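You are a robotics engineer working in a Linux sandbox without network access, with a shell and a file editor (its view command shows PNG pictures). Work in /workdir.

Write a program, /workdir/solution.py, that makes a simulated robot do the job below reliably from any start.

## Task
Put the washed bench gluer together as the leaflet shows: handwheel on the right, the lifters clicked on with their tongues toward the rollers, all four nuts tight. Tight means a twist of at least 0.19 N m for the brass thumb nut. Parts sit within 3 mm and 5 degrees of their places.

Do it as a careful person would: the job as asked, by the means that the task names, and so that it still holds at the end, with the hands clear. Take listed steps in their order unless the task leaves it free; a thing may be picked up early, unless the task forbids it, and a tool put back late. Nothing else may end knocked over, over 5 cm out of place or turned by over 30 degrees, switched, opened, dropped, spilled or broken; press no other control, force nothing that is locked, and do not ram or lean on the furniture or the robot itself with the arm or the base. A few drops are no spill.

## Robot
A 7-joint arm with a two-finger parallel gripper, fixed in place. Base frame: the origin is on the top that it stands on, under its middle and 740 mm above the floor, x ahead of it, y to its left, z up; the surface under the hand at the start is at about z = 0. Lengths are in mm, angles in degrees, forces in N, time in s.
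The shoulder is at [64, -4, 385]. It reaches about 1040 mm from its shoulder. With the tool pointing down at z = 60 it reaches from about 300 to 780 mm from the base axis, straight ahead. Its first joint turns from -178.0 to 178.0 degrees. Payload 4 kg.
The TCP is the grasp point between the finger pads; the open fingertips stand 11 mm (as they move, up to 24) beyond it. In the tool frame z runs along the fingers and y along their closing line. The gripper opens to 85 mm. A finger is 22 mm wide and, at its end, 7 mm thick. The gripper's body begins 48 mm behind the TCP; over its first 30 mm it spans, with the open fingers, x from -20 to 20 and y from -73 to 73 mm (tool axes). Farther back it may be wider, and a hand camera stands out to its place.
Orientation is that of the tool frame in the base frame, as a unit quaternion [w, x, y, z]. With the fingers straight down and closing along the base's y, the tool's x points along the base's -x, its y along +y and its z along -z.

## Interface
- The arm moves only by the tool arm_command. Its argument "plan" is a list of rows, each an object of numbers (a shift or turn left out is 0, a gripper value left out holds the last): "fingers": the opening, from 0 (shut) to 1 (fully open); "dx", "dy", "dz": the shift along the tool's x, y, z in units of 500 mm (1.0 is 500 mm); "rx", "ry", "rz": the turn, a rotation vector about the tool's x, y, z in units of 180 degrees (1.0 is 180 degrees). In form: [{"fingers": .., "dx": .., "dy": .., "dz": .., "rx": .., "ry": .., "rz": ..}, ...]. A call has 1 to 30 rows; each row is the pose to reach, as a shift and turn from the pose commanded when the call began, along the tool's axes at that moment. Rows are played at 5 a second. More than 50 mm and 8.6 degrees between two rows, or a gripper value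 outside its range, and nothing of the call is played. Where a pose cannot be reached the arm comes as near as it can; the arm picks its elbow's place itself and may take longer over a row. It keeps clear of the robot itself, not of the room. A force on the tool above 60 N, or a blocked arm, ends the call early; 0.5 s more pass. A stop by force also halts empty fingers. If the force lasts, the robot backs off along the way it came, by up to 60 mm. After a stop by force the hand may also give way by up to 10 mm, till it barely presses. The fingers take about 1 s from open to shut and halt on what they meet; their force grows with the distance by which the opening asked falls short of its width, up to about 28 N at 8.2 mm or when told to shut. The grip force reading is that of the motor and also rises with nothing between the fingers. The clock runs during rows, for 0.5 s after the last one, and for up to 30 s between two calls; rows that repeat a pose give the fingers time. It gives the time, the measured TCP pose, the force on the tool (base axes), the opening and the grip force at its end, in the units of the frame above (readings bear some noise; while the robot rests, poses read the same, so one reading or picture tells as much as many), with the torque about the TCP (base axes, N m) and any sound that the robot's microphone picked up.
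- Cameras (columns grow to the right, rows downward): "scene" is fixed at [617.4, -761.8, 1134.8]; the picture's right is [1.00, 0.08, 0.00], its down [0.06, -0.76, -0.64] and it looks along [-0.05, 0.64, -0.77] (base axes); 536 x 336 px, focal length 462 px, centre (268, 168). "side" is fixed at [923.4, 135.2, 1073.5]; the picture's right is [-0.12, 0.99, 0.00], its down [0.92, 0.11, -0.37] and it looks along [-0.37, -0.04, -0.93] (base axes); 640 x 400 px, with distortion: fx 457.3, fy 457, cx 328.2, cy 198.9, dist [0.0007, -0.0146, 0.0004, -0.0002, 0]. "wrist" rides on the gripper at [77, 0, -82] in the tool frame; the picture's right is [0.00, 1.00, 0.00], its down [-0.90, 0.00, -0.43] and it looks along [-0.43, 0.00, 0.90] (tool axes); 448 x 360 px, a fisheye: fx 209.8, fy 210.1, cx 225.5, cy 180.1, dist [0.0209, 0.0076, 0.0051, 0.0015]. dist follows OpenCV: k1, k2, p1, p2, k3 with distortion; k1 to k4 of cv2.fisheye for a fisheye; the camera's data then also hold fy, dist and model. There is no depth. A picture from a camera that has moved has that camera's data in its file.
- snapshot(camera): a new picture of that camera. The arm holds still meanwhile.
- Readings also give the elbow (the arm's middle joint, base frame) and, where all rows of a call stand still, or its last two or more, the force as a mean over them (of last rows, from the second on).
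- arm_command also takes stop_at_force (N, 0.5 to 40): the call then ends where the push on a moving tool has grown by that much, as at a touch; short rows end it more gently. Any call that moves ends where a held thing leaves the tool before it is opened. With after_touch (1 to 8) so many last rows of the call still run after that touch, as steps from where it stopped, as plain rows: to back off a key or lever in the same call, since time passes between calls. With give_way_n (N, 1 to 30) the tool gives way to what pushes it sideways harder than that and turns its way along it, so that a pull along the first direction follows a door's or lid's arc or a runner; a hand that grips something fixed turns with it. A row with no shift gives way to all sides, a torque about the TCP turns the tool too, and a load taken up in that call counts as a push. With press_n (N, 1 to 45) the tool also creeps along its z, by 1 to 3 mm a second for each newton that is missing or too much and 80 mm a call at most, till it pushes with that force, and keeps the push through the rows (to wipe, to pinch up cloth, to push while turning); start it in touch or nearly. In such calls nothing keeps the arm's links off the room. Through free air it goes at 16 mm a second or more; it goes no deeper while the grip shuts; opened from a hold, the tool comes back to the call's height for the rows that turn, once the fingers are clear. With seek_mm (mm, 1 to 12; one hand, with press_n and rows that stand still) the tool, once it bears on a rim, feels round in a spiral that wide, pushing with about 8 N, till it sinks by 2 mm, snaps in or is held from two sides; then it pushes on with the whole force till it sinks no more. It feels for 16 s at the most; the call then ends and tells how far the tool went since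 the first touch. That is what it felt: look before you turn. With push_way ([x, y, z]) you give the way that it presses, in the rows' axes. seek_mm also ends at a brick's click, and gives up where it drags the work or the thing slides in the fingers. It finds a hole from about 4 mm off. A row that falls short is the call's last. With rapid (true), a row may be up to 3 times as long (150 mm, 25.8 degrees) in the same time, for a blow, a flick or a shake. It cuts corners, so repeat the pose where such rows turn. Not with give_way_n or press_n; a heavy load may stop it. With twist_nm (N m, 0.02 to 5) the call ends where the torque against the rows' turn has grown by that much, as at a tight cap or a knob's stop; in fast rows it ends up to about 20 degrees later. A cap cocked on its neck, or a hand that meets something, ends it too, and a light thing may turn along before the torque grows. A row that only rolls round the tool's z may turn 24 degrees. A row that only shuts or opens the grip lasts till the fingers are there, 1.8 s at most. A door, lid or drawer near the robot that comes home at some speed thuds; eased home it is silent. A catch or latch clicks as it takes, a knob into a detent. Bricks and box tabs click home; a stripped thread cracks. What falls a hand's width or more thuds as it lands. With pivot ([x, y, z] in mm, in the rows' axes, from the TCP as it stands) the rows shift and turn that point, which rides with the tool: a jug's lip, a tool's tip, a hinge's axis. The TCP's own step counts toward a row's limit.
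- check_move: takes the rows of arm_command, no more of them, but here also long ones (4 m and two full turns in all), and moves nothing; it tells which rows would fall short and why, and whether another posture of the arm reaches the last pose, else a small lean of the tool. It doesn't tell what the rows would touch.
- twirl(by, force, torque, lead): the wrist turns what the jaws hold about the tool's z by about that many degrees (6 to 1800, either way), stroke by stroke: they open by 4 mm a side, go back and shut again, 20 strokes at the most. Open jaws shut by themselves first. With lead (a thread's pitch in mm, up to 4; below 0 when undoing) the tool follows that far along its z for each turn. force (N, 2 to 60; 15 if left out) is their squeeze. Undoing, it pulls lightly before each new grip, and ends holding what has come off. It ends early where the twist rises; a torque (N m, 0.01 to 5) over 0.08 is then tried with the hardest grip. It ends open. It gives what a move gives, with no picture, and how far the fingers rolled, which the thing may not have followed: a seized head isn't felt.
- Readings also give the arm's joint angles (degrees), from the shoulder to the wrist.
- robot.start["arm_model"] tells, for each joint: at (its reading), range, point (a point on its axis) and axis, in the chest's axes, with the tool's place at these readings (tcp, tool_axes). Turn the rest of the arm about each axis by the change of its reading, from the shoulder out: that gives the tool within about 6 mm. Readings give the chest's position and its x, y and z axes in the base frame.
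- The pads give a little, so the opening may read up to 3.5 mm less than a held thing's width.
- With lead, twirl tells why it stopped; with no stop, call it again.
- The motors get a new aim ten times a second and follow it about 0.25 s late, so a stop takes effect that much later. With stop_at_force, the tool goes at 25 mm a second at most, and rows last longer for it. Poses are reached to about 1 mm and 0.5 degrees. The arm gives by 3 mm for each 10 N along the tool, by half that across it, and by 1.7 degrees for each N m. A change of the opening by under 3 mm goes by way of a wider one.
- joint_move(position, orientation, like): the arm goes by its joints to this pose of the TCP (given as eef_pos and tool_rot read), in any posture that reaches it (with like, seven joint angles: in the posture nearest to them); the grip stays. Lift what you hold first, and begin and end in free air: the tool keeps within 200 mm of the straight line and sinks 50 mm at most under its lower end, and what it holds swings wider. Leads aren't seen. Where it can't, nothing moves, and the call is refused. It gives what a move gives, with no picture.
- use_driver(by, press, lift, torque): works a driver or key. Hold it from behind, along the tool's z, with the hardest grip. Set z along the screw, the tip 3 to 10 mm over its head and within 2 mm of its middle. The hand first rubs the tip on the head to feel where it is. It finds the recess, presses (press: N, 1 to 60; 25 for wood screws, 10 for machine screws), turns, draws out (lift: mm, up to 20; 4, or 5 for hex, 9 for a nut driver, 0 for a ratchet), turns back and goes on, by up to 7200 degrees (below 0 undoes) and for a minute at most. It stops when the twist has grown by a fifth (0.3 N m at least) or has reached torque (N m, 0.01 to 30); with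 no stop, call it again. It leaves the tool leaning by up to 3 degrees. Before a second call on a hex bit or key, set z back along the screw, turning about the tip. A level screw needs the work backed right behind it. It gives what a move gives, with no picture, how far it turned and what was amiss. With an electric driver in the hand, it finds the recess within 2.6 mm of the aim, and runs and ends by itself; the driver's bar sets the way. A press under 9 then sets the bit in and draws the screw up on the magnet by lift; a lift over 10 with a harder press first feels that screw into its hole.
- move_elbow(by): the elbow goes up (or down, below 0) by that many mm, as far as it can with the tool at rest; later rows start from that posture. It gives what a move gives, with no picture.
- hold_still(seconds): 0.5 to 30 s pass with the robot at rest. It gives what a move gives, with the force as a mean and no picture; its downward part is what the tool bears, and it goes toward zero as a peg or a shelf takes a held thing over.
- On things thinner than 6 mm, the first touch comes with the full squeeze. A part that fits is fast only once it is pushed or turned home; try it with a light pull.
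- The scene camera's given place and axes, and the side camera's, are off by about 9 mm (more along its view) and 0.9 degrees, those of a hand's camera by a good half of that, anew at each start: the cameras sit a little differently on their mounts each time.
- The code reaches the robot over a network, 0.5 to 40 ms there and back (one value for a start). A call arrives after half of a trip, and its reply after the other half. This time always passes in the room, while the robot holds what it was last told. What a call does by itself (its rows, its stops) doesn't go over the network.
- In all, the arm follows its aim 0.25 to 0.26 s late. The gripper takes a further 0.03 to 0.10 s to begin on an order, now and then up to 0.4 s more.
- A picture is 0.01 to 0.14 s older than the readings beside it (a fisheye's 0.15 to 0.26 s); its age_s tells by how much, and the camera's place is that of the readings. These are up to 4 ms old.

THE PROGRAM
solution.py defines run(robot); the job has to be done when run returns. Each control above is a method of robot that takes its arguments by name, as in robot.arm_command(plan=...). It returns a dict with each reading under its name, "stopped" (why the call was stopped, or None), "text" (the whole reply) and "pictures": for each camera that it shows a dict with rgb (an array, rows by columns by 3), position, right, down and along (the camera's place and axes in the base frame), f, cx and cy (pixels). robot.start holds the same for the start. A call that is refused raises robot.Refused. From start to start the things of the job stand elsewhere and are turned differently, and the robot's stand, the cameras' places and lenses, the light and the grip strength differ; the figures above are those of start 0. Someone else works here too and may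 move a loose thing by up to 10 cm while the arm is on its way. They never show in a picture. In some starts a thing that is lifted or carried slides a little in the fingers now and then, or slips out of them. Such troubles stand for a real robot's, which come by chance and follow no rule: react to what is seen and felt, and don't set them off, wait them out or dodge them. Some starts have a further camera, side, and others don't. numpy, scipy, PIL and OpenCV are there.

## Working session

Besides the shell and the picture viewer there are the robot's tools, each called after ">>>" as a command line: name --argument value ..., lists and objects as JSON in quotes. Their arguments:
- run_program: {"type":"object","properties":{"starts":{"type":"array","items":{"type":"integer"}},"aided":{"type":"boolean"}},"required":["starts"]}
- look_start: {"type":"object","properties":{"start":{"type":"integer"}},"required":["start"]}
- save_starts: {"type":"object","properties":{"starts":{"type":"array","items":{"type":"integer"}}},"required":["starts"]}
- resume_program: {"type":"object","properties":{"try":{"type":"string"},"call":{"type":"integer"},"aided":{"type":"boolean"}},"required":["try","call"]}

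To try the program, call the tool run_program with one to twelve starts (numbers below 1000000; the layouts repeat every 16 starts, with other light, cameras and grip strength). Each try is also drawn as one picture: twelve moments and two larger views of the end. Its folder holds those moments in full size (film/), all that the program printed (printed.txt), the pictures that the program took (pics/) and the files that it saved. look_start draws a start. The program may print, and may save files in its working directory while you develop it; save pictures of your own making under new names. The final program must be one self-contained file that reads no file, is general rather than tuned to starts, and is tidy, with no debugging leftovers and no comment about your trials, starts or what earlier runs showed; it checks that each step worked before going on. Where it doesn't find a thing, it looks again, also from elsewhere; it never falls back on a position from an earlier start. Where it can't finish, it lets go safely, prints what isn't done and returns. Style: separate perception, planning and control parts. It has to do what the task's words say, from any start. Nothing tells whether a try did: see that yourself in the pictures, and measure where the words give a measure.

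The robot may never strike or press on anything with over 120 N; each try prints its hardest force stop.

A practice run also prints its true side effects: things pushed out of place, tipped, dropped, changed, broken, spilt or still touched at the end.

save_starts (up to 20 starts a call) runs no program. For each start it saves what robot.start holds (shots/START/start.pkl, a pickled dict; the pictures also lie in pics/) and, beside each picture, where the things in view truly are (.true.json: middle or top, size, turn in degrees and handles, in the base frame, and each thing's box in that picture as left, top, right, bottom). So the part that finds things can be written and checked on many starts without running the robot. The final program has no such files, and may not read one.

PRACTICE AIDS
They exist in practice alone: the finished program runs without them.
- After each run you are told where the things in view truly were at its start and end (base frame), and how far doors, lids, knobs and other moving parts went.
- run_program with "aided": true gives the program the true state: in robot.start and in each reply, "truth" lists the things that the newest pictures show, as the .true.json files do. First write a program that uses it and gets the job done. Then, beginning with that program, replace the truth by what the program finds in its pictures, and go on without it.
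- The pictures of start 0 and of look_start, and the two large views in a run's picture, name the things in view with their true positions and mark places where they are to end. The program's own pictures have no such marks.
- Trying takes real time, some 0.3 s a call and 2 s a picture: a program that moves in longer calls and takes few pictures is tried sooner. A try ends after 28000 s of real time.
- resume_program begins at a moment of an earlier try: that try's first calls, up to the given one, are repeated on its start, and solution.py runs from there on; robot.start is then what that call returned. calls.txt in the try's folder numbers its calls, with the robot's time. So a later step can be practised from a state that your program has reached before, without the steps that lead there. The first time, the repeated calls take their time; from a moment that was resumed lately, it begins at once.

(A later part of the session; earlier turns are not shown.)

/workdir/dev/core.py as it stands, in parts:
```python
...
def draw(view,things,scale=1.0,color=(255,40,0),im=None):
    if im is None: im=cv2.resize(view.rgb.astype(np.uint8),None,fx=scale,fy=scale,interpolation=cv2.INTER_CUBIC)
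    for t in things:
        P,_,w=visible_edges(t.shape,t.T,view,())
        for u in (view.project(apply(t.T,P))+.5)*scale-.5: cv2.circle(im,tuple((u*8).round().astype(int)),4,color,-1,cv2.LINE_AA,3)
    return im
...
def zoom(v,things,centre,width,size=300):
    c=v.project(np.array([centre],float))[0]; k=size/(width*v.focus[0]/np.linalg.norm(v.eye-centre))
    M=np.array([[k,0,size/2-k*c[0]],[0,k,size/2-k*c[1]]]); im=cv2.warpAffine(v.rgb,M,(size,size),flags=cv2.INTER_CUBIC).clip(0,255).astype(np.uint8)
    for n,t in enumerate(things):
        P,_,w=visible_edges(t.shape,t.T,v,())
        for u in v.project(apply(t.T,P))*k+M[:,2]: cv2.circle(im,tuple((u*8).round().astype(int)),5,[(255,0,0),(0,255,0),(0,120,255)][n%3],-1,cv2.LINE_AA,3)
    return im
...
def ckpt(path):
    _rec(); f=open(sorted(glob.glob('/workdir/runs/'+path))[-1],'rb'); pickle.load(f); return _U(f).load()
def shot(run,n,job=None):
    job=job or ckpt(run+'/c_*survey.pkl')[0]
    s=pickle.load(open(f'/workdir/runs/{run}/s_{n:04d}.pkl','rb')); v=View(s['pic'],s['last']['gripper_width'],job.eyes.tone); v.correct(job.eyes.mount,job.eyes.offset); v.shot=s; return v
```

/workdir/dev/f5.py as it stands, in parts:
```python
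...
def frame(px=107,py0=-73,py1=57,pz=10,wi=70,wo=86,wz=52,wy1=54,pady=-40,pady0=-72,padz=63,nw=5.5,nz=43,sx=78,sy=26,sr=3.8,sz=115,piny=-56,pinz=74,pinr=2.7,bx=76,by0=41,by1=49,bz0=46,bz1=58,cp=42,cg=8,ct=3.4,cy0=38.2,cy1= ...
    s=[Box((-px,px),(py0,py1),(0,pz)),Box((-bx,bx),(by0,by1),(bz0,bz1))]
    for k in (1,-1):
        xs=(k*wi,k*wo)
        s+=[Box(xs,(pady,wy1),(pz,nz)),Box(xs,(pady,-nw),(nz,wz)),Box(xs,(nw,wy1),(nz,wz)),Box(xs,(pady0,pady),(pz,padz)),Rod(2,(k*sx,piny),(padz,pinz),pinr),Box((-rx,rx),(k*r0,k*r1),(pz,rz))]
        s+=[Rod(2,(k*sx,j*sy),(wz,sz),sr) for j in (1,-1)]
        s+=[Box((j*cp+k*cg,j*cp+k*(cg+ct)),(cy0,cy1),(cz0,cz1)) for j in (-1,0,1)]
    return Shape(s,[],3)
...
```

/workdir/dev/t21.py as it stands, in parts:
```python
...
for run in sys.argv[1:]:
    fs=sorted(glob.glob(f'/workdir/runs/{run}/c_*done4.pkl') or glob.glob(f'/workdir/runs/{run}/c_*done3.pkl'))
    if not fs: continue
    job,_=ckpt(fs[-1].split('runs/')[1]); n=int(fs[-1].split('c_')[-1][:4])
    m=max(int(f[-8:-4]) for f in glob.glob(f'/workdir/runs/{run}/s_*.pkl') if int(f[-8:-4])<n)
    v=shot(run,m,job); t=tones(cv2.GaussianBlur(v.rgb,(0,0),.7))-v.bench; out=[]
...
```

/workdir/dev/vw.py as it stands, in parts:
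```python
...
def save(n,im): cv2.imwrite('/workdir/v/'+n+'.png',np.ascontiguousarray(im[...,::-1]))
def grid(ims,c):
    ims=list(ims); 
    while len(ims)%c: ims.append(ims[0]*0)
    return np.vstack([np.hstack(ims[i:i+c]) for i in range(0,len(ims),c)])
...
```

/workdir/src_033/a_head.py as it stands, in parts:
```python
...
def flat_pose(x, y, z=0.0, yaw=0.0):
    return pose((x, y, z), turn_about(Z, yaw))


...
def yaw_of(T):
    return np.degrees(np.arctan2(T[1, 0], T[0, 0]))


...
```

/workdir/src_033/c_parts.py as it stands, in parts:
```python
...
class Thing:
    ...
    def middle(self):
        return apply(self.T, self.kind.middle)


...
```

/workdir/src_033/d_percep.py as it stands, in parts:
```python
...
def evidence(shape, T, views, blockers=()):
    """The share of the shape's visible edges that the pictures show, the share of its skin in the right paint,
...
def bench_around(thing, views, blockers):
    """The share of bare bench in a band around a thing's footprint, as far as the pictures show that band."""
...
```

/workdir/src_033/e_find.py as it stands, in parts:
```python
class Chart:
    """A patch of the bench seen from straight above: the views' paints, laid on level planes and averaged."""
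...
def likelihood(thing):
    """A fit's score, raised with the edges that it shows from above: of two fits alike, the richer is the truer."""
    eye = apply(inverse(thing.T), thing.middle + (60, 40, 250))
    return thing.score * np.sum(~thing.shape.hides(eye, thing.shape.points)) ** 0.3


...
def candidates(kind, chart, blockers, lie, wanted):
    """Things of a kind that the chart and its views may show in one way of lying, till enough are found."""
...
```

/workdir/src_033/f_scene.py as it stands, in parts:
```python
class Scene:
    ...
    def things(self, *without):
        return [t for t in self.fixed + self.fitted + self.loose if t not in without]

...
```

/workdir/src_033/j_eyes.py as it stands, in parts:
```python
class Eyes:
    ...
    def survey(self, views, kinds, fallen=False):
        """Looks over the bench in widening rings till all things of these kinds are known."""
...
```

```bash
cd /workdir && cat dev/rec.py dev/e8.py dev/core.py dev/lg.sh dev/m.py dev/ed.py
```

```text
# ---- dev recorder
import pickle, time, os, sys, traceback, io, glob
np.set_printoptions(suppress=True, precision=2, linewidth=170)
REC = None
TROUBLES = [0, 99]
def log(*a):
    if a[0] == 'CHECKPOINT' and a[1].startswith('done'): TROUBLES[0] = 0
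    TROUBLES[0] += a[0] == 'TROUBLE'
    if TROUBLES[0] > TROUBLES[1]: raise RuntimeError(f'gave up: {a}')
    print(f'[{REC.n}]', *[round(float(x), 2) if isinstance(x, (float, np.floating)) else x for x in a])
def show(v, things, name=None, width=None):
    centre = things[0].middle; width = width or max(90, 2.3 * things[0].shape.radius); size = 400
    c = v.project(np.array([centre], float))[0]; k = size / (width * v.focus[0] / np.linalg.norm(v.eye - centre))
    M = np.array([[k, 0, size / 2 - k * c[0]], [0, k, size / 2 - k * c[1]]]); im = cv2.warpAffine(v.rgb, M, (size, size), flags=cv2.INTER_CUBIC).clip(0, 255).astype(np.uint8)
    for n, t in enumerate(things):
        P, _, w = visible_edges(t.shape, t.T, v, ())
        for u in v.project(apply(t.T, P)) * k + M[:, 2]: cv2.circle(im, tuple((u * 8).round().astype(int)), 5, [(255, 0, 0), (0, 255, 0), (0, 120, 255)][n % 3], -1, cv2.LINE_AA, 3)
    cv2.putText(im, f'{REC.n} {name or ""}', (4, 16), 0, 0.5, (255, 255, 0), 1)
    cv2.imwrite(f'o_{REC.n:04d}{name or ""}.png', im[..., ::-1])
class Rec:
    def __init__(s, robot, verbose=False):
        global REC; REC = s
        s._r = robot; s.start = robot.start; s.Refused = robot.Refused; s.n = 0; s.last = robot.start; s.verbose = verbose; s._hard = []
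    def __getattr__(s, name):
        f = getattr(s._r, name)
        def g(**kw):
            try: r = f(**kw)
            except s.Refused as e: print('   REFUSED', name, str(e)[:300]); raise
            s.n += 1
            if name == 'snapshot':
                pickle.dump(dict(pic=r['pictures'][kw['camera']], truth=r.get('truth'), last={k: v for k, v in s.last.items() if k not in ('pictures', 'truth')}), open(f's_{s.n:04d}.pkl', 'wb'))
            elif name == 'check_move':
                if r.get('would fall short'): print(f'   [{s.n}] check:', r['text'][:300].replace('\n', ' '))
            else:
                s.last = r
                extra = [l for l in r['text'].split('\n') if not l.startswith(('clock', 'eef_pos', 'tool_rot', 'force', 'wrist_torque', 'gripper_width', 'grip_force', 'joint angles', 'elbow', 'chest', 'joints allow', 'truth', 'mean force'))]
                hard = [l for l in extra if l.startswith(('hardest', 'stops so'))]
                if hard == getattr(s, '_hard', None): extra = [l for l in extra if l not in hard]
                s._hard = hard
                if s.verbose or r['stopped'] or extra:
                    print(f"   [{s.n}] {name[:8]} {len(kw.get('plan', []))} { {k: v for k, v in kw.items() if k != 'plan'} } t={r['clock']} p={r['eef_pos']} f={r['force']} m={r['wrist_torque']} w={r['gripper_width']} q7={round(r['joint angles'][6])}", ' | '.join(extra).replace('the force on the tool changed by as much as was asked; the commanded pose now lies on the row\'s line, as far al', 'TOUCH')[:300])
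            return r
        return g
_OBJ = {k: v for k, v in globals().items() if isinstance(v, Kind)}
_OBJ.update({k + '.shape': v.shape for k, v in list(_OBJ.items())})
_OBJ.update({f'{k}.grip{i}': g for k, v in list(_OBJ.items()) if isinstance(v, Kind) for i, g in enumerate(v.grips)})
_OBJ.update({c.__name__: c for c in list(globals().values()) if isinstance(c, type) and c.__module__ == Thing.__module__})
_OBJ.update({f'seat{i}': s for i, s in enumerate(SEATS)})
_IDS = {id(v): k for k, v in _OBJ.items()}
class _P(pickle.Pickler):
    def persistent_id(s, o):
        if isinstance(o, (View, Rec)): return 'none'
        return _IDS.get(id(o))
class _U(pickle.Unpickler):
    def persistent_load(s, k): return _OBJ.get(k)
def checkpoint(job, tag, **extra):
    job.arm.call('hold_still', seconds=0.5)
    with open(f'c_{REC.n:04d}_{tag}.pkl', 'wb') as f:
        pickle.dump(dict(n=REC.n, pos=job.arm.reply['eef_pos'], clock=job.arm.reply['clock'], q=job.arm.reply['joint angles']), f)
        _P(f).dump((job, extra))
    log('CHECKPOINT', tag)
def restore(robot):
    best = None
    for p in sorted(glob.glob('/workdir/runs/*/c_*.pkl')):
        h = pickle.load(open(p, 'rb'))
        d = np.linalg.norm(np.subtract(h['pos'], robot.start['eef_pos'])) + np.abs(np.subtract(h['q'], robot.start['joint angles'])).sum() + abs(h['clock'] - robot.start['clock'])
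        if best is None or d <= best[0]: best = d, p
    with open(best[1], 'rb') as f:
        h = pickle.load(f); job, extra = _U(f).load()
    robot.n = h['n']; job.arm.robot = robot; job.arm.note(robot.start); log('RESTORED', best)
    return job, extra
def dev(main):
    def run(robot):
        out = sys.stdout; sys.stdout = open('log.txt', 'w', buffering=1); t0 = time.time(); r = Rec(robot); end = 'ok'
        try: end = main(r) or end
        except Exception as e: traceback.print_exc(file=sys.stdout); end = repr(e)
        sys.stdout = out; print(end, 'real', round(time.time() - t0), 'calls', r.n)
    return run
class _PV(pickle.Pickler):
    def persistent_id(s, o): return 'none' if isinstance(o, Rec) else _IDS.get(id(o))
def dump(**kw):
    for v in [x for x in kw.get('views', [])] + [x for p in kw.get('pairs', []) for x in p]: v.__dict__.pop('slopes', None)
    import copy
    for k in ('known',): kw[k] = [copy.copy(t) for t in kw[k]]
    kw['frame'] = copy.copy(kw['frame'])
    for t in kw['known'] + [kw['frame']]: t.view = None
    with open(f'd_{REC.n:04d}.pkl', 'wb') as f: _PV(f).dump(kw)
def drop_test(seats, seed=0, stop=True):
    """Practice: lets go of the part once per listed seat somewhere over the frame."""
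    rng = np.random.default_rng(seed); left = set(seats); insert = Job.insert
    def patched(job, seat, goal):
        i = SEATS.index(seat)
        if i in left:
            left.discard(i); hand, arm = job.hand, job.arm
            path = job.planner.space().route(arm.T, hand.tool_for(goal, seat.entry + 25), hand.hold.grip.width, hand.hold.load, arm.reply['joint angles'][6])
            at = lambda T: apply(inverse(job.scene.frame.T) @ T @ hand.hold.in_hand, seat.kind.middle)
            over = [T for T in path if abs(at(T)[0]) < 100 and -75 < at(T)[1] < 62] or path[-1:]
            T = shifted(over[rng.integers(len(over))], np.r_[rng.normal(size=2) * 4, 2])
            arm.travel(T, job.planner.space(), hand.hold.grip.width, hand.hold.load, 30.0)
            log('DROP', seat.kind.name, at(arm.T)); arm.set_fingers(min(hand.hold.grip.width + 16, 85)); arm.set_fingers(0)
            raise Trouble('dropped for practice')
        return insert(job, seat, goal)
    Job.insert = patched

@dev
def run(robot):
    extra = {}
    if robot.start['clock'] < 1:
        job = Job(robot)
        job.get_to_know_bench()
        log('frame', job.scene.frame.T[:3, 3], yaw_of(job.scene.frame.T), 'mount', job.eyes.mount[:3, 3], job.eyes.offset)
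        log([(t.kind.name.split()[-1], round(float(t.score), 2)) for t in job.scene.fixed[3:] + job.scene.loose])
        checkpoint(job, 'survey')
    else:
        job, extra = restore(robot)
    for t in job.scene.things(): t.__dict__.setdefault('missed_from', [])
    job.eyes.overviews = []
    s = int(os.getcwd().split('start')[-1].split('_')[0]); drop_test(DROPS(s), s + SEED)
    if QUICK:
        Job.screw_down = lambda s, nut: setattr(nut, 'T', shifted(nut.T, 7.5 * Z)); Job.tighten = lambda s: None
    for seat in SEATS[len(job.scene.fitted):UPTO]:
        job.fit(seat)
        checkpoint(job, f'done{SEATS.index(seat)}')
    if not QUICK: job.look_over()
    job.stand_clear()
    return f'ok {job.flaws}'
UPTO, QUICK = 15, False
DROPS, SEED = (lambda s: ()), 0
TROUBLES[1] = 5
import glob, pickle, json, time, sys, os
os.environ['OMP_NUM_THREADS']='1'; os.environ['OPENBLAS_NUM_THREADS']='1'
for _f in sorted(glob.glob('/workdir/src/*.py')): exec(compile(open(_f).read(),_f,'exec'))
np.set_printoptions(suppress=True,precision=2,linewidth=170)
from vw import save, grid
def draw(view,things,scale=1.0,color=(255,40,0),im=None):
    if im is None: im=cv2.resize(view.rgb.astype(np.uint8),None,fx=scale,fy=scale,interpolation=cv2.INTER_CUBIC)
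    for t in things:
        P,_,w=visible_edges(t.shape,t.T,view,())
        for u in (view.project(apply(t.T,P))+.5)*scale-.5: cv2.circle(im,tuple((u*8).round().astype(int)),4,color,-1,cv2.LINE_AA,3)
    return im
def truths(s):
    seen={}
    for f in glob.glob(f'/workdir/shots/{s}/pics/*.true.json'):
        for t in json.load(open(f))['things']: seen[(t['name'],tuple(t['centre']))]=t
    return list(seen.values())
def load(run):
    d=pickle.load(open(f'/workdir/runs/{run}/shots.pkl','rb'))
    V=[]
    for s in d['shots']:
        v=View(s['pic'],s['last']['gripper_width'] if s['cam']=='wrist' else None); v.tag=s['tag']; v.shot=s; V.append(v)
    return d,V
RUNS={s:f'010_start{s}' for s in (0,1,2,3,4,5,7)}; RUNS.update({s:f'011_start{s}' for s in (6,9,11,12,13,14,15)})
def calibrated(run):
    d,V=load(run); cache=f'/workdir/runs/{run}/cal.pkl'
    if os.path.exists(cache): T,mount,offset,tone=pickle.load(open(cache,'rb'))
    else:
        start=[View(p,85 if c=='wrist' else None) for c,p in d['start']['pictures'].items()]
        F=find_frame(V[0],guess_frames(start,(300,0),800)[0][:3,3]); tone=bench_tone_around(V[0],F)
        offset=np.median([np.array(v.shot['last']['eef_pos'])-v.tool[:3,3] for v in V],0)
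        S=[F]; mount,T=solve_mount(S,offset)
        for v in V[2:]+V[1:2]:
            v.correct(mount,offset,5)
            if evidence(FRAME.shape,T,[v])[2]<.6: continue
            f=sight_frame(v,T)
            if f.score>.6: S.append(f); mount,T=solve_mount(S,offset)
            else: print('weak',v.tag,f.score)
        pickle.dump((T,mount,offset,tone),open(cache,'wb'))
    for v in V: v.bench=tone; v.correct(mount,offset)
    return d,V,Thing(FRAME,T),mount,offset
def all_truth(d):
    seen={}
    for tr in [d['start'].get('truth')]+[s['truth'] for s in d['shots']]:
        for t in tr or []: seen[(t['name'],tuple(np.round(np.array(t['centre'])/8)))]=t
    out=[]
    for t in seen.values():
        if not any(o['name']==t['name'] and np.linalg.norm(np.subtract(o['centre'],t['centre']))<6 for o in out): out.append(t)
    return out
KINDS={'glue trough':TROUGH,'brass glue roller':GLUE_ROLLER,'rubber feed roller':FEED_ROLLER,'blue bearing block':BLOCK,'black top strap':STRAP,'feed table':TABLE,'brass thumb nut':NUT,'white sheet lifter':LIFTER,'roller rest':ROLLER_REST,'feed table rest':TABLE_REST,'leaflet':LEAFLET}
def true_thing(t):
    k=KINDS[t['name']]; yaw=t['yaw']+(90 if k.spin is X else 0)
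    return Thing(k,flat_pose(*t['centre'],yaw)@pose(-k.middle*(k is not GLUE_ROLLER)))
def zoom(v,things,centre,width,size=300):
    c=v.project(np.array([centre],float))[0]; k=size/(width*v.focus[0]/np.linalg.norm(v.eye-centre))
    M=np.array([[k,0,size/2-k*c[0]],[0,k,size/2-k*c[1]]]); im=cv2.warpAffine(v.rgb,M,(size,size),flags=cv2.INTER_CUBIC).clip(0,255).astype(np.uint8)
    for n,t in enumerate(things):
        P,_,w=visible_edges(t.shape,t.T,v,())
        for u in v.project(apply(t.T,P))*k+M[:,2]: cv2.circle(im,tuple((u*8).round().astype(int)),5,[(255,0,0),(0,255,0),(0,120,255)][n%3],-1,cv2.LINE_AA,3)
    return im
def _rec():
    if 'restore' not in globals(): exec(compile(open('/workdir/dev/rec.py').read(),'rec','exec'),globals())
def ckpt(path):
    _rec(); f=open(sorted(glob.glob('/workdir/runs/'+path))[-1],'rb'); pickle.load(f); return _U(f).load()
def shot(run,n,job=None):
    job=job or ckpt(run+'/c_*survey.pkl')[0]
    s=pickle.load(open(f'/workdir/runs/{run}/s_{n:04d}.pkl','rb')); v=View(s['pic'],s['last']['gripper_width'],job.eyes.tone); v.correct(job.eyes.mount,job.eyes.offset); v.shot=s; return v
#!/bin/bash
# lg.sh run [pattern]
grep -vE "\]    fit |TOUCHong as the tool got$|CHECKPOINT (over|done)|hardest|stops so" runs/$1/log.txt | grep -E "${2:-.}" | sed -E 's/ t=[0-9.]+ p=\[[^]]*\]//; s/ m=\[[^]]*\]//; s/'"'"'push_way'"'"': \[[^]]*\],? ?//' | cut -c1-${3:-210}
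import sys,glob,cv2,numpy as np
fs=[f for a in sys.argv[2:] for f in sorted(glob.glob('/workdir/runs/'+a))]
c=int(sys.argv[1]); ims=[cv2.imread(f) for f in fs]; h,w=ims[0].shape[:2]; k=min(1,1400/c/w); ims=[cv2.resize(i,(int(w*k),int(h*k)),interpolation=cv2.INTER_AREA) for i in ims]
while len(ims)%c: ims.append(ims[0]*0)
cv2.imwrite('/workdir/v/a.png',np.vstack([np.hstack(ims[i:i+c]) for i in range(0,len(ims),c)]))
def sub(path, old, new):
    path='/workdir/src/'+path; s=open(path).read(); assert s.count(old)==1, (path, s.count(old), old); open(path,'w').write(s.replace(old,new))
def block(path, start, end, new):
    path='/workdir/src/'+path; s=open(path).read(); a=s.index(start); b=s.index(end,a+1) if end else len(s); open(path,'w').write(s[:a]+new+s[b:])
```

```bash
cd /workdir && ls runs/033_start35 | head -80; dev/lg.sh 033_start35 '.' 230 | grep -v elbow | head -60; cat runs/033_start35/printed.txt | head
```

```text
c_0074_survey.pkl
calls.txt
film
film.png
log.txt
pics
printed.txt
s_0004.pkl
s_0008.pkl
s_0012.pkl
s_0017.pkl
s_0021.pkl
s_0025.pkl
s_0030.pkl
s_0035.pkl
s_0041.pkl
s_0047.pkl
s_0051.pkl
s_0055.pkl
s_0060.pkl
s_0065.pkl
s_0069.pkl
s_0073.pkl
s_0078.pkl
s_0084.pkl
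s_0088.pkl
s_0100.pkl
s_0104.pkl
s_0116.pkl
s_0120.pkl
s_0124.pkl
s_0128.pkl
s_0132.pkl
s_0136.pkl
s_0140.pkl
s_0144.pkl
s_0149.pkl
s_0156.pkl
s_0160.pkl
solution.py
[73] frame [ 442.  -144.9    0. ] 135.23 mount [ 2.61 -0.22  0.38] [ 1.15 -0.18  0.33]
[73] [('leaflet', 0.61), ('table', 0.85), ('roller', 0.77), ('roller', 0.68), ('trough', 0.79), ('rest', 0.88), ('rest', 0.8), ('block', 0.94), ('block', 0.92), ('lifter', 0.84), ('lifter', 0.84), ('lifter', 0.82), ('nut', 0.88), 
[74] CHECKPOINT survey
[88] hover glue trough [ 702.29 -227.86   13.94] moved 0.66 0.23 score 0.9
[94] grip 0.1 2.0 off [-0.79 -0.75  0.36] force 30.7
[100] TROUBLE the fingers missed the glue trough
[104] hover glue trough [ 728.08 -152.52   32.9 ] moved 4.35 1.87 score 0.52
[110] grip 0.0 28.0 off [ 0.02 -0.57 -0.17] force 30.8
[116] TROUBLE the fingers missed the glue trough
[124] TROUBLE the fingers cannot get at the glue trough
[128] TROUBLE the fingers cannot get at the glue trough
[156] TROUBLE the glue trough is no longer where it was
Traceback (most recent call last):
  File "solution.py", line 2196, in place
    goal = self.fetch(seat)
  File "solution.py", line 2079, in fetch
    hold, goal = self.hand.approach(cover or thing, lambda t: self.planner.to_bench(t, None if cover else seat))
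                 ~~~~~~~~~~~~~~~~~~^^^^^^^^^^^^^^^^^^^^^^^^^^^^^^^^^^^^^^^^^^^^^^^^^^^^^^^^^^^^^^^^^^^^^^^^^^^^^
  File "solution.py", line 1922, in approach
    raise Trouble(f"the {thing.kind.name} is no longer where it was")
<run_path>.Trouble: the glue trough is no longer where it was
During handling of the above exception, another exception occurred:
Traceback (most recent call last):
  File "solution.py", line 2337, in run
    try: end = main(r) or end
               ~~~~^^^
  File "solution.py", line 2384, in run
    job.fit(seat)
    ~~~~~~~^^^^^^
  File "solution.py", line 2214, in fit
    self.place(seat)
    ~~~~~~~~~~^^^^^^
  File "solution.py", line 2201, in place
    log("TROUBLE", trouble)
    ~~~^^^^^^^^^^^^^^^^^^^^
  File "solution.py", line 2271, in log
    if TROUBLES[0] > TROUBLES[1]: raise RuntimeError(f'gave up: {a}')
                                  ^^^^^^^^^^^^^^^^^^^^^^^^^^^^^^^^^^^
RuntimeError: gave up: ('TROUBLE', Trouble('the glue trough is no longer where it was'))
RuntimeError("gave up: ('TROUBLE', Trouble('the glue trough is no longer where it was'))") real 281 calls 160
```

```bash
cd /workdir/dev && cat > t28.py <<'E'
from core import *
run='033_start35'
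job=ckpt(run+'/c_*survey.pkl')[0]
ims=[]
for n in (88,100,104,116,120,124,128,156,160):
    v=shot(run,n,job)
    ims.append(draw(v,[t for t in job.scene.loose if t.kind is not TROUGH],1.0)); cv2.putText(ims[-1],str(n),(5,20),0,.7,(255,255,0),2)
save(grid(ims,3),'a')
E
cat vw.py; python t28.py
```

```text
import pickle, cv2, numpy as np, sys
def rays(pic, uv):
    uv=np.asarray(uv,float).reshape(-1,2)
    x=(uv[:,0]-pic['cx'])/pic['f']; y=(uv[:,1]-pic['cy'])/pic.get('fy',pic['f'])
    if pic.get('model')=='fisheye':
        k=pic['dist']; td=np.hypot(x,y)+1e-12; t=td.copy()
        for _ in range(10): t=td/(1+k[0]*t**2+k[1]*t**4+k[2]*t**6+k[3]*t**8)
        d=np.c_[x/td*np.sin(t),y/td*np.sin(t),np.cos(t)]
    else:
        d=np.c_[x,y,np.ones_like(x)]
    return d@np.array([pic['right'],pic['down'],pic['along']])
def proj(pic,P):
    Q=(np.asarray(P,float)-pic['position'])@np.array([pic['right'],pic['down'],pic['along']]).T
    if pic.get('model')=='fisheye':
        k=pic['dist']; r=np.hypot(Q[...,0],Q[...,1])+1e-12; t=np.arctan2(r,Q[...,2])
        s=t*(1+k[0]*t**2+k[1]*t**4+k[2]*t**6+k[3]*t**8)/r
    else: s=1/Q[...,2]
    return np.stack([Q[...,0]*s*pic['f']+pic['cx'],Q[...,1]*s*pic.get('fy',pic['f'])+pic['cy']],-1)
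def warp(pic,o,u,v,w,h,res):
    a,b=np.meshgrid((np.arange(int(w*res))+.5)/res-w/2,(np.arange(int(h*res))+.5)/res-h/2)
    P=np.asarray(o)+a[...,None]*np.asarray(u)+b[...,None]*np.asarray(v)
    m=proj(pic,P).astype(np.float32)
    return cv2.remap(pic['rgb'],m[...,0],m[...,1],cv2.INTER_CUBIC)
def save(n,im): cv2.imwrite('/workdir/v/'+n+'.png',np.ascontiguousarray(im[...,::-1]))
def grid(ims,c):
    ims=list(ims); 
    while len(ims)%c: ims.append(ims[0]*0)
    return np.vstack([np.hstack(ims[i:i+c]) for i in range(0,len(ims),c)])
def vcam(pic,tgt,width,size=(500,400),up=(0,0,1)):
    """pinhole re-rendering centred on tgt; width in mm at tgt"""
    d=np.asarray(tgt,float)-pic['position']; L=np.linalg.norm(d); d/=L
    r=np.cross(d,up); r/=np.linalg.norm(r); dn=np.cross(d,r)
    res=size[0]/width
    return warp(pic,tgt,r,dn,size[0]/res+1e-6,size[1]/res+1e-6,res)Traceback (most recent call last):
  File "/workdir/dev/t28.py", line 8, in <module>
    save(grid(ims,3),'a')
    ~~~~^^^^^^^^^^^^^^^^^
  File "/workdir/dev/vw.py", line 24, in save
    def save(n,im): cv2.imwrite('/workdir/v/'+n+'.png',np.ascontiguousarray(im[...,::-1]))
                                ~~~~~~~~~~~~~^~
numpy._core._exceptions._UFuncNoLoopError: ufunc 'add' did not contain a loop with signature matching types (dtype('<U11'), dtype('uint8')) -> None
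```

```bash
cd /workdir/dev && sed -i "s/save(grid(ims,3),'a')/save('a',grid(ims,3))/" t28.py && python t28.py
```

```text
(no output)
```

View /workdir/v/a.png

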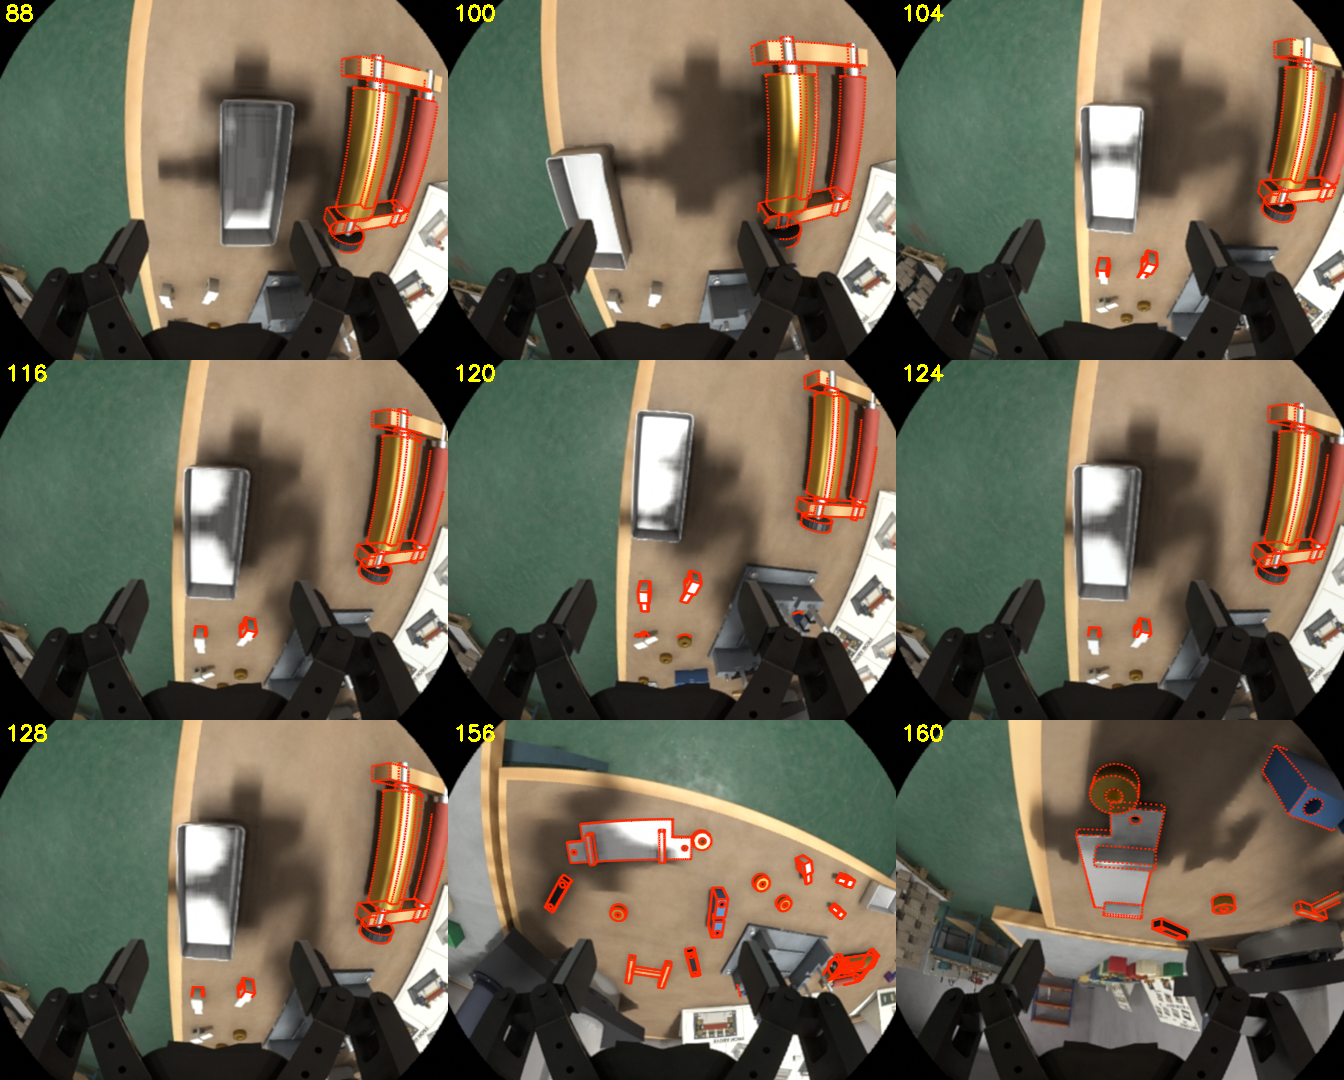

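```bash
cd /workdir/dev && cat > t28.py <<'E'
from core import *
run='033_start35'
job=ckpt(run+'/c_*survey.pkl')[0]; sc=job.scene
tr=[t for t in sc.loose if t.kind is TROUGH][0]; sc.loose.remove(tr)
ims=[]
for n in (100,104,116,120,124):
    v=shot(run,n,job)
    chart=Chart([v],flat_pose(*tr.middle[:2]),(170,170),2.5,sc.fixed)
    for lie in range(4):
        t0=time.time()
        f=candidates(TROUGH,chart,sc.things(),lie,1)
        f.sort(key=likelihood,reverse=True)
        for t in f[:2]:
            print(n,lie,round(t.score,2),round(likelihood(t),2),t.middle,t.T[2,:3],np.round(evidence(t.shape,t.T,[v],sc.things()),2),round(bench_around(t,[v],sc.things()),2),round(time.time()-t0,1))
        if f: ims.append(zoom(v,f[:1],np.array([731,-144,14]),200,300))
        else: ims.append(np.zeros((300,300,3),np.uint8))
save('a',grid(ims,4))
E
python t28.py
```

```text
100 1 0.55 2.49 [ 723.53 -154.18   28.02] [-0.  1. -0.] [0.55 0.74 0.79] 1.0 0.6
100 2 0.4 1.69 [ 685.1  -122.53   68.5 ] [-1. -0. -0.] [0.4  0.72 0.35] 0.78 0.5
100 2 0.17 0.93 [ 566.06 -347.05   68.5 ] [-1.  0.  0.] [0.2  0.47 0.66] 0.77 0.6
104 0 0.79 4.52 [ 729.44 -142.45   13.87] [-0.  0.  1.] [0.79 0.99 1.  ] 0.96 0.2
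104 1 0.54 2.43 [ 724.61 -155.76   28.  ] [ 0.  1. -0.] [0.54 0.92 1.  ] 0.9 0.6
104 1 0.03 0.16 [ 540.75 -283.22   28.01] [-0.  1. -0.] [0.2  0.12 0.83] 0.99 0.7
104 2 0.5 2.74 [ 770.82 -175.79   68.6 ] [-1. -0.  0.] [0.53 0.53 1.  ] 0.98 0.8
104 2 0.16 0.84 [ 688.46 -109.9    68.48] [-1. -0.  0.] [0.38 0.37 0.69] 0.47 0.8
104 3 0.91 4.1 [ 731.6  -144.91   14.06] [-0.  0. -1.] [0.91 0.98 1.  ] 0.87 0.3
116 0 0.79 4.52 [ 730.88 -143.     13.88] [0. 0. 1.] [0.79 0.98 1.  ] 0.91 0.2
116 1 0.11 0.48 [ 733.58 -141.95   27.96] [-0.  1.  0.] [0.49 0.9  1.  ] 0.33 0.6
116 1 0.03 0.15 [ 549.36 -284.09   28.  ] [-0.  1.  0.] [0.17 0.14 0.96] 0.97 0.6
116 2 0.27 1.45 [ 769.57 -179.08   68.51] [-1. -0.  0.] [0.36 0.42 1.  ] 1.0 0.8
116 2 0.21 1.14 [ 689.01 -109.56   68.48] [-1.  0.  0.] [0.41 0.42 0.62] 0.49 0.8
116 3 0.82 3.68 [ 729.7  -143.37   14.15] [-0. -0. -1.] [0.82 1.   1.  ] 0.87 0.3
120 0 0.75 4.29 [ 731.29 -143.7    13.8 ] [-0.  0.  1.] [0.75 0.99 1.  ] 0.92 0.4
120 1 0.62 3.33 [ 722.53 -154.05   29.6 ] [ 0.01  1.   -0.09] [0.68 0.89 1.  ] 0.57 0.5
120 2 0.27 1.15 [ 561.07 -356.18   68.51] [-1.  0.  0.] [0.31 0.49 0.47] 0.88 0.8
120 2 0.18 0.83 [ 592.05 -288.62   68.48] [-1.  0.  0.] [0.24 0.42 0.79] 0.95 0.8
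120 3 0.94 4.22 [ 730.1  -143.57   14.14] [-0. -0. -1.] [0.94 1.   1.  ] 0.82 0.3
124 0 0.78 4.47 [ 730.8  -142.97   13.75] [0. 0. 1.] [0.78 0.99 1.  ] 0.95 0.4
124 1 0.08 0.42 [ 739.01 -128.58   28.01] [ 0.  1. -0.] [0.3  0.68 1.  ] 0.34 0.6
124 1 0.03 0.16 [ 547.21 -284.92   28.  ] [-0.  1.  0.] [0.18 0.14 0.96] 0.97 0.6
124 2 0.33 1.82 [ 774.84 -169.72   68.55] [-1. -0.  0.] [0.43 0.44 0.99] 0.75 0.9
124 2 0.19 1.04 [ 688.9  -109.57   68.48] [-1. -0.  0.] [0.37 0.43 0.61] 0.49 0.9
124 3 0.87 3.95 [ 729.86 -143.52   14.34] [-0. -0. -1.] [0.87 1.   1.  ] 0.87 0.4
```

View /workdir/v/a.png

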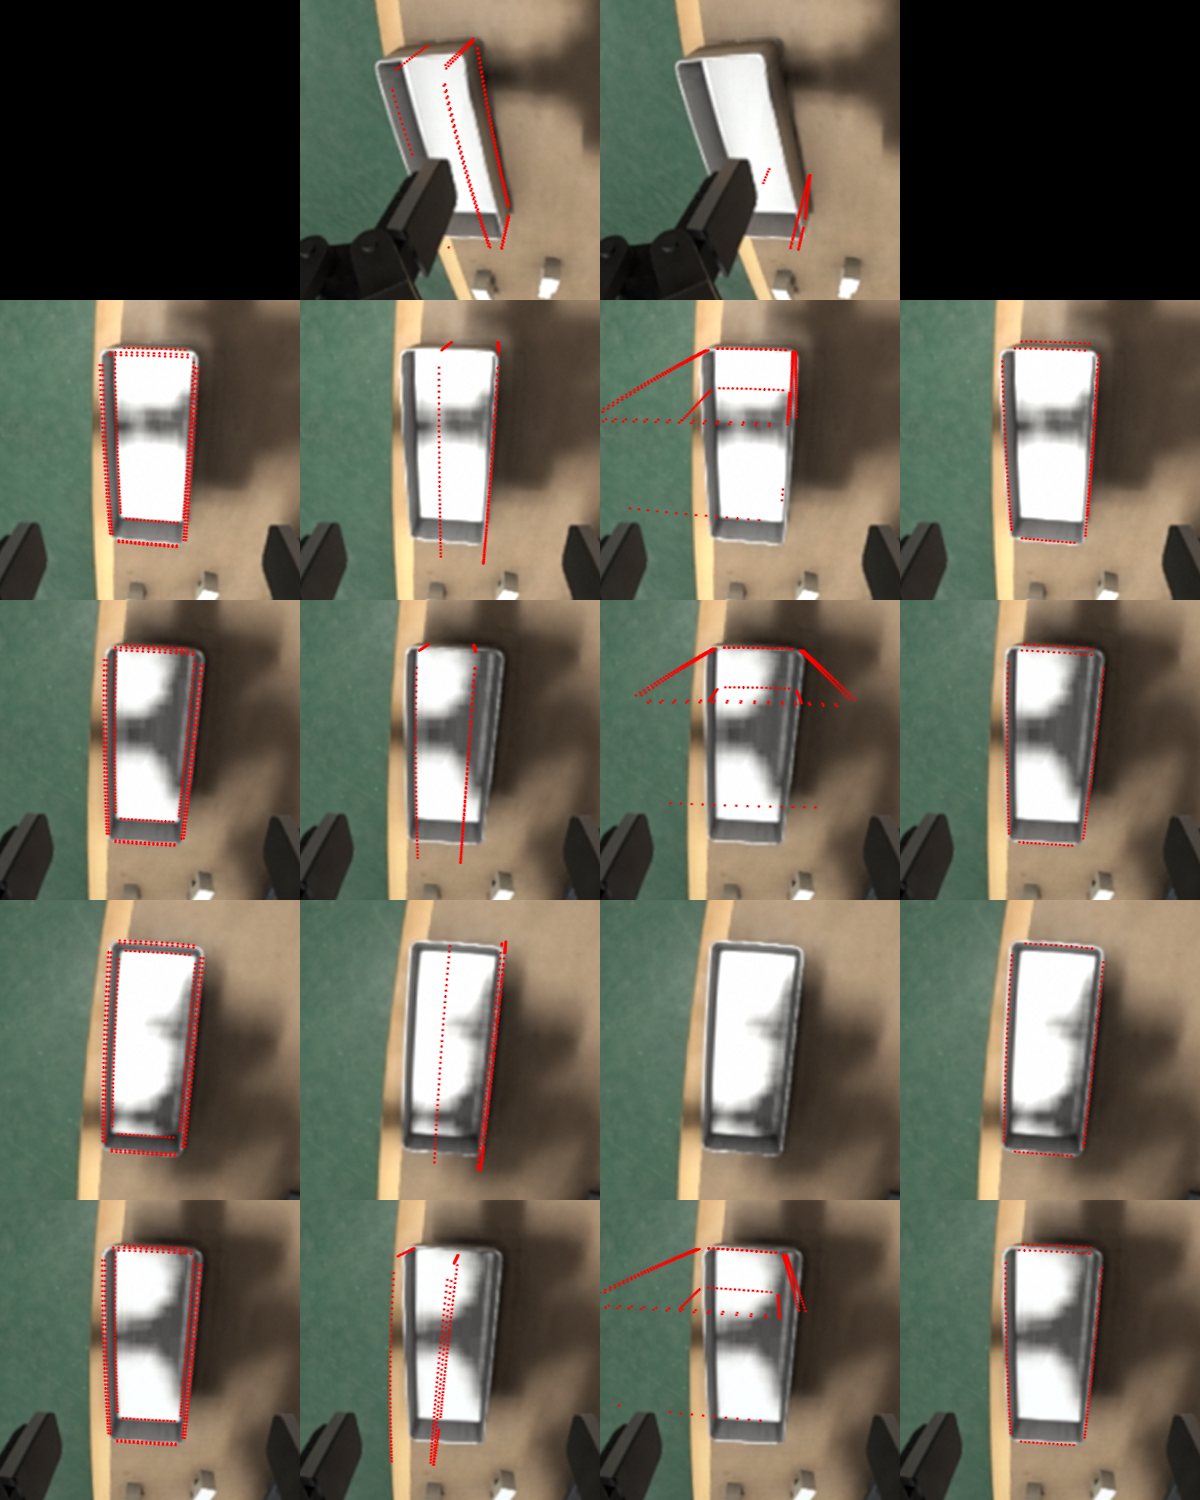

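```bash
cd /workdir && dev/lg.sh 033_start29 '.' 230 | grep -v elbow | tail -45 | head -30; ls runs/033_start29/s_03* runs/033_start29/s_04* runs/033_start29/c_*; cd dev; cat > t29.py <<'E'
from core import *
run='033_start29'
job=ckpt(run+'/c_*done4.pkl')[0]; sc=job.scene
print([(t.kind.name,t.middle,round(yaw_of(t.T))) for t in sc.loose if t.kind in (TABLE,TABLE_REST)], sc.frame.T[:3,3], yaw_of(sc.frame.T))
ims=[]
ns=[int(f[-8:-4]) for f in sorted(glob.glob(f'/workdir/runs/{run}/s_*.pkl'))]
for n in [n for n in ns if n>=310][:9]:
    v=shot(run,n,job)
    ims.append(draw(v,sc.fixed[:2],1.0)); cv2.putText(ims[-1],str(n),(5,20),0,.7,(255,255,0),2)
save('a',grid(ims,3))
E
python t29.py
```

```text
[232] held 0.81 w 14.1 force [ 0.1  0.3 -1.4]
[237] down [ 0.78  1.11 10.1 ] []
   [238] arm_comm 3 {'press_n': 9.0, 'seek_mm': 3.0} f=[0.0, 0.9, 1.2] w=14.1 q7=-105 the tool went since the first touch: [0.4, 0.9, -9.6] | heard: snap | stopped in row 3: it sank and bears again, or is held from two sides; the 
[238] seek [ 0.19 -0.14  0.33]
[244] confirm 0.91 rise 0.83 0.77
[258] hover sheet lifter [471.87 491.69  12.01] moved 0.76 0.36 score 0.93
[262] grip 13.9 14.0 off [ 0.01 -0.21  0.84] force 29.1
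[265] held 0.89 w 13.9 force [-0.4  0.1  0.1]
[275] held 0.83 w 13.9 force [-0.3  0.1  1.1]
[280] down [0.02 0.13 0.4 ] ['snap']
   [281] arm_comm 3 {} f=[-0.5, 0.0, -0.6] w=19.3 q7=52 heard: pop
[286] confirm 0.92 rise 2.22 1.41
[305] hover feed table [ 93.8  325.38  17.56] moved 7.95 6.78 score 0.8
[310] hover feed table [ 93.95 325.4   17.58] moved 0.16 0.09 score 0.86
[316] grip 0.0 6.5 off [ 0.18 -0.72 -0.11] force 20.6
[323] TROUBLE the fingers missed the feed table
[327] TROUBLE the fingers cannot get at the feed table
[342] hover feed table [ 18.61 269.87   9.34] moved 0.31 0.18 score 0.83
[346] TROUBLE the fingers cannot get at the feed table
[350] TROUBLE the fingers cannot get at the feed table
[354] TROUBLE the fingers cannot get at the feed table
Traceback (most recent call last):
  File "solution.py", line 2196, in place
    goal = self.fetch(seat)
  File "solution.py", line 2082, in fetch
    raise Trouble(f"the fingers cannot get at the {(cover or thing).kind.name}")
<run_path>.Trouble: the fingers cannot get at the feed table
During handling of the above exception, another exception occurred:
Traceback (most recent call last):
  File "solution.py", line 2337, in run
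runs/033_start29/c_0071_survey.pkl
runs/033_start29/c_0099_over0.pkl
runs/033_start29/c_0112_done0.pkl
runs/033_start29/c_0141_over1.pkl
runs/033_start29/c_0152_done1.pkl
runs/033_start29/c_0187_over2.pkl
runs/033_start29/c_0198_done2.pkl
runs/033_start29/c_0233_over3.pkl
runs/033_start29/c_0245_done3.pkl
runs/033_start29/c_0276_over4.pkl
runs/033_start29/c_0292_done4.pkl
runs/033_start29/s_0301.pkl
runs/033_start29/s_0305.pkl
runs/033_start29/s_0310.pkl
runs/033_start29/s_0323.pkl
runs/033_start29/s_0327.pkl
runs/033_start29/s_0338.pkl
runs/033_start29/s_0342.pkl
runs/033_start29/s_0346.pkl
runs/033_start29/s_0350.pkl
runs/033_start29/s_0354.pkl
runs/033_start29/s_0358.pkl
runs/033_start29/s_0362.pkl
runs/033_start29/s_0366.pkl
runs/033_start29/s_0370.pkl
runs/033_start29/s_0374.pkl
runs/033_start29/s_0378.pkl
runs/033_start29/s_0382.pkl
runs/033_start29/s_0386.pkl
runs/033_start29/s_0390.pkl
runs/033_start29/s_0394.pkl
runs/033_start29/s_0398.pkl
runs/033_start29/s_0402.pkl
runs/033_start29/s_0407.pkl
runs/033_start29/s_0411.pkl
runs/033_start29/s_0415.pkl
runs/033_start29/s_0419.pkl
[('feed table', array([100.67, 327.06,  21.33]), 9), ('feed table rest', array([160.26, 224.93,   5.82]), -180), ('feed table', array([664.03,  49.43,  21.42]), -85)] [415.04 310.07   0.02] -179.9230207279134
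```

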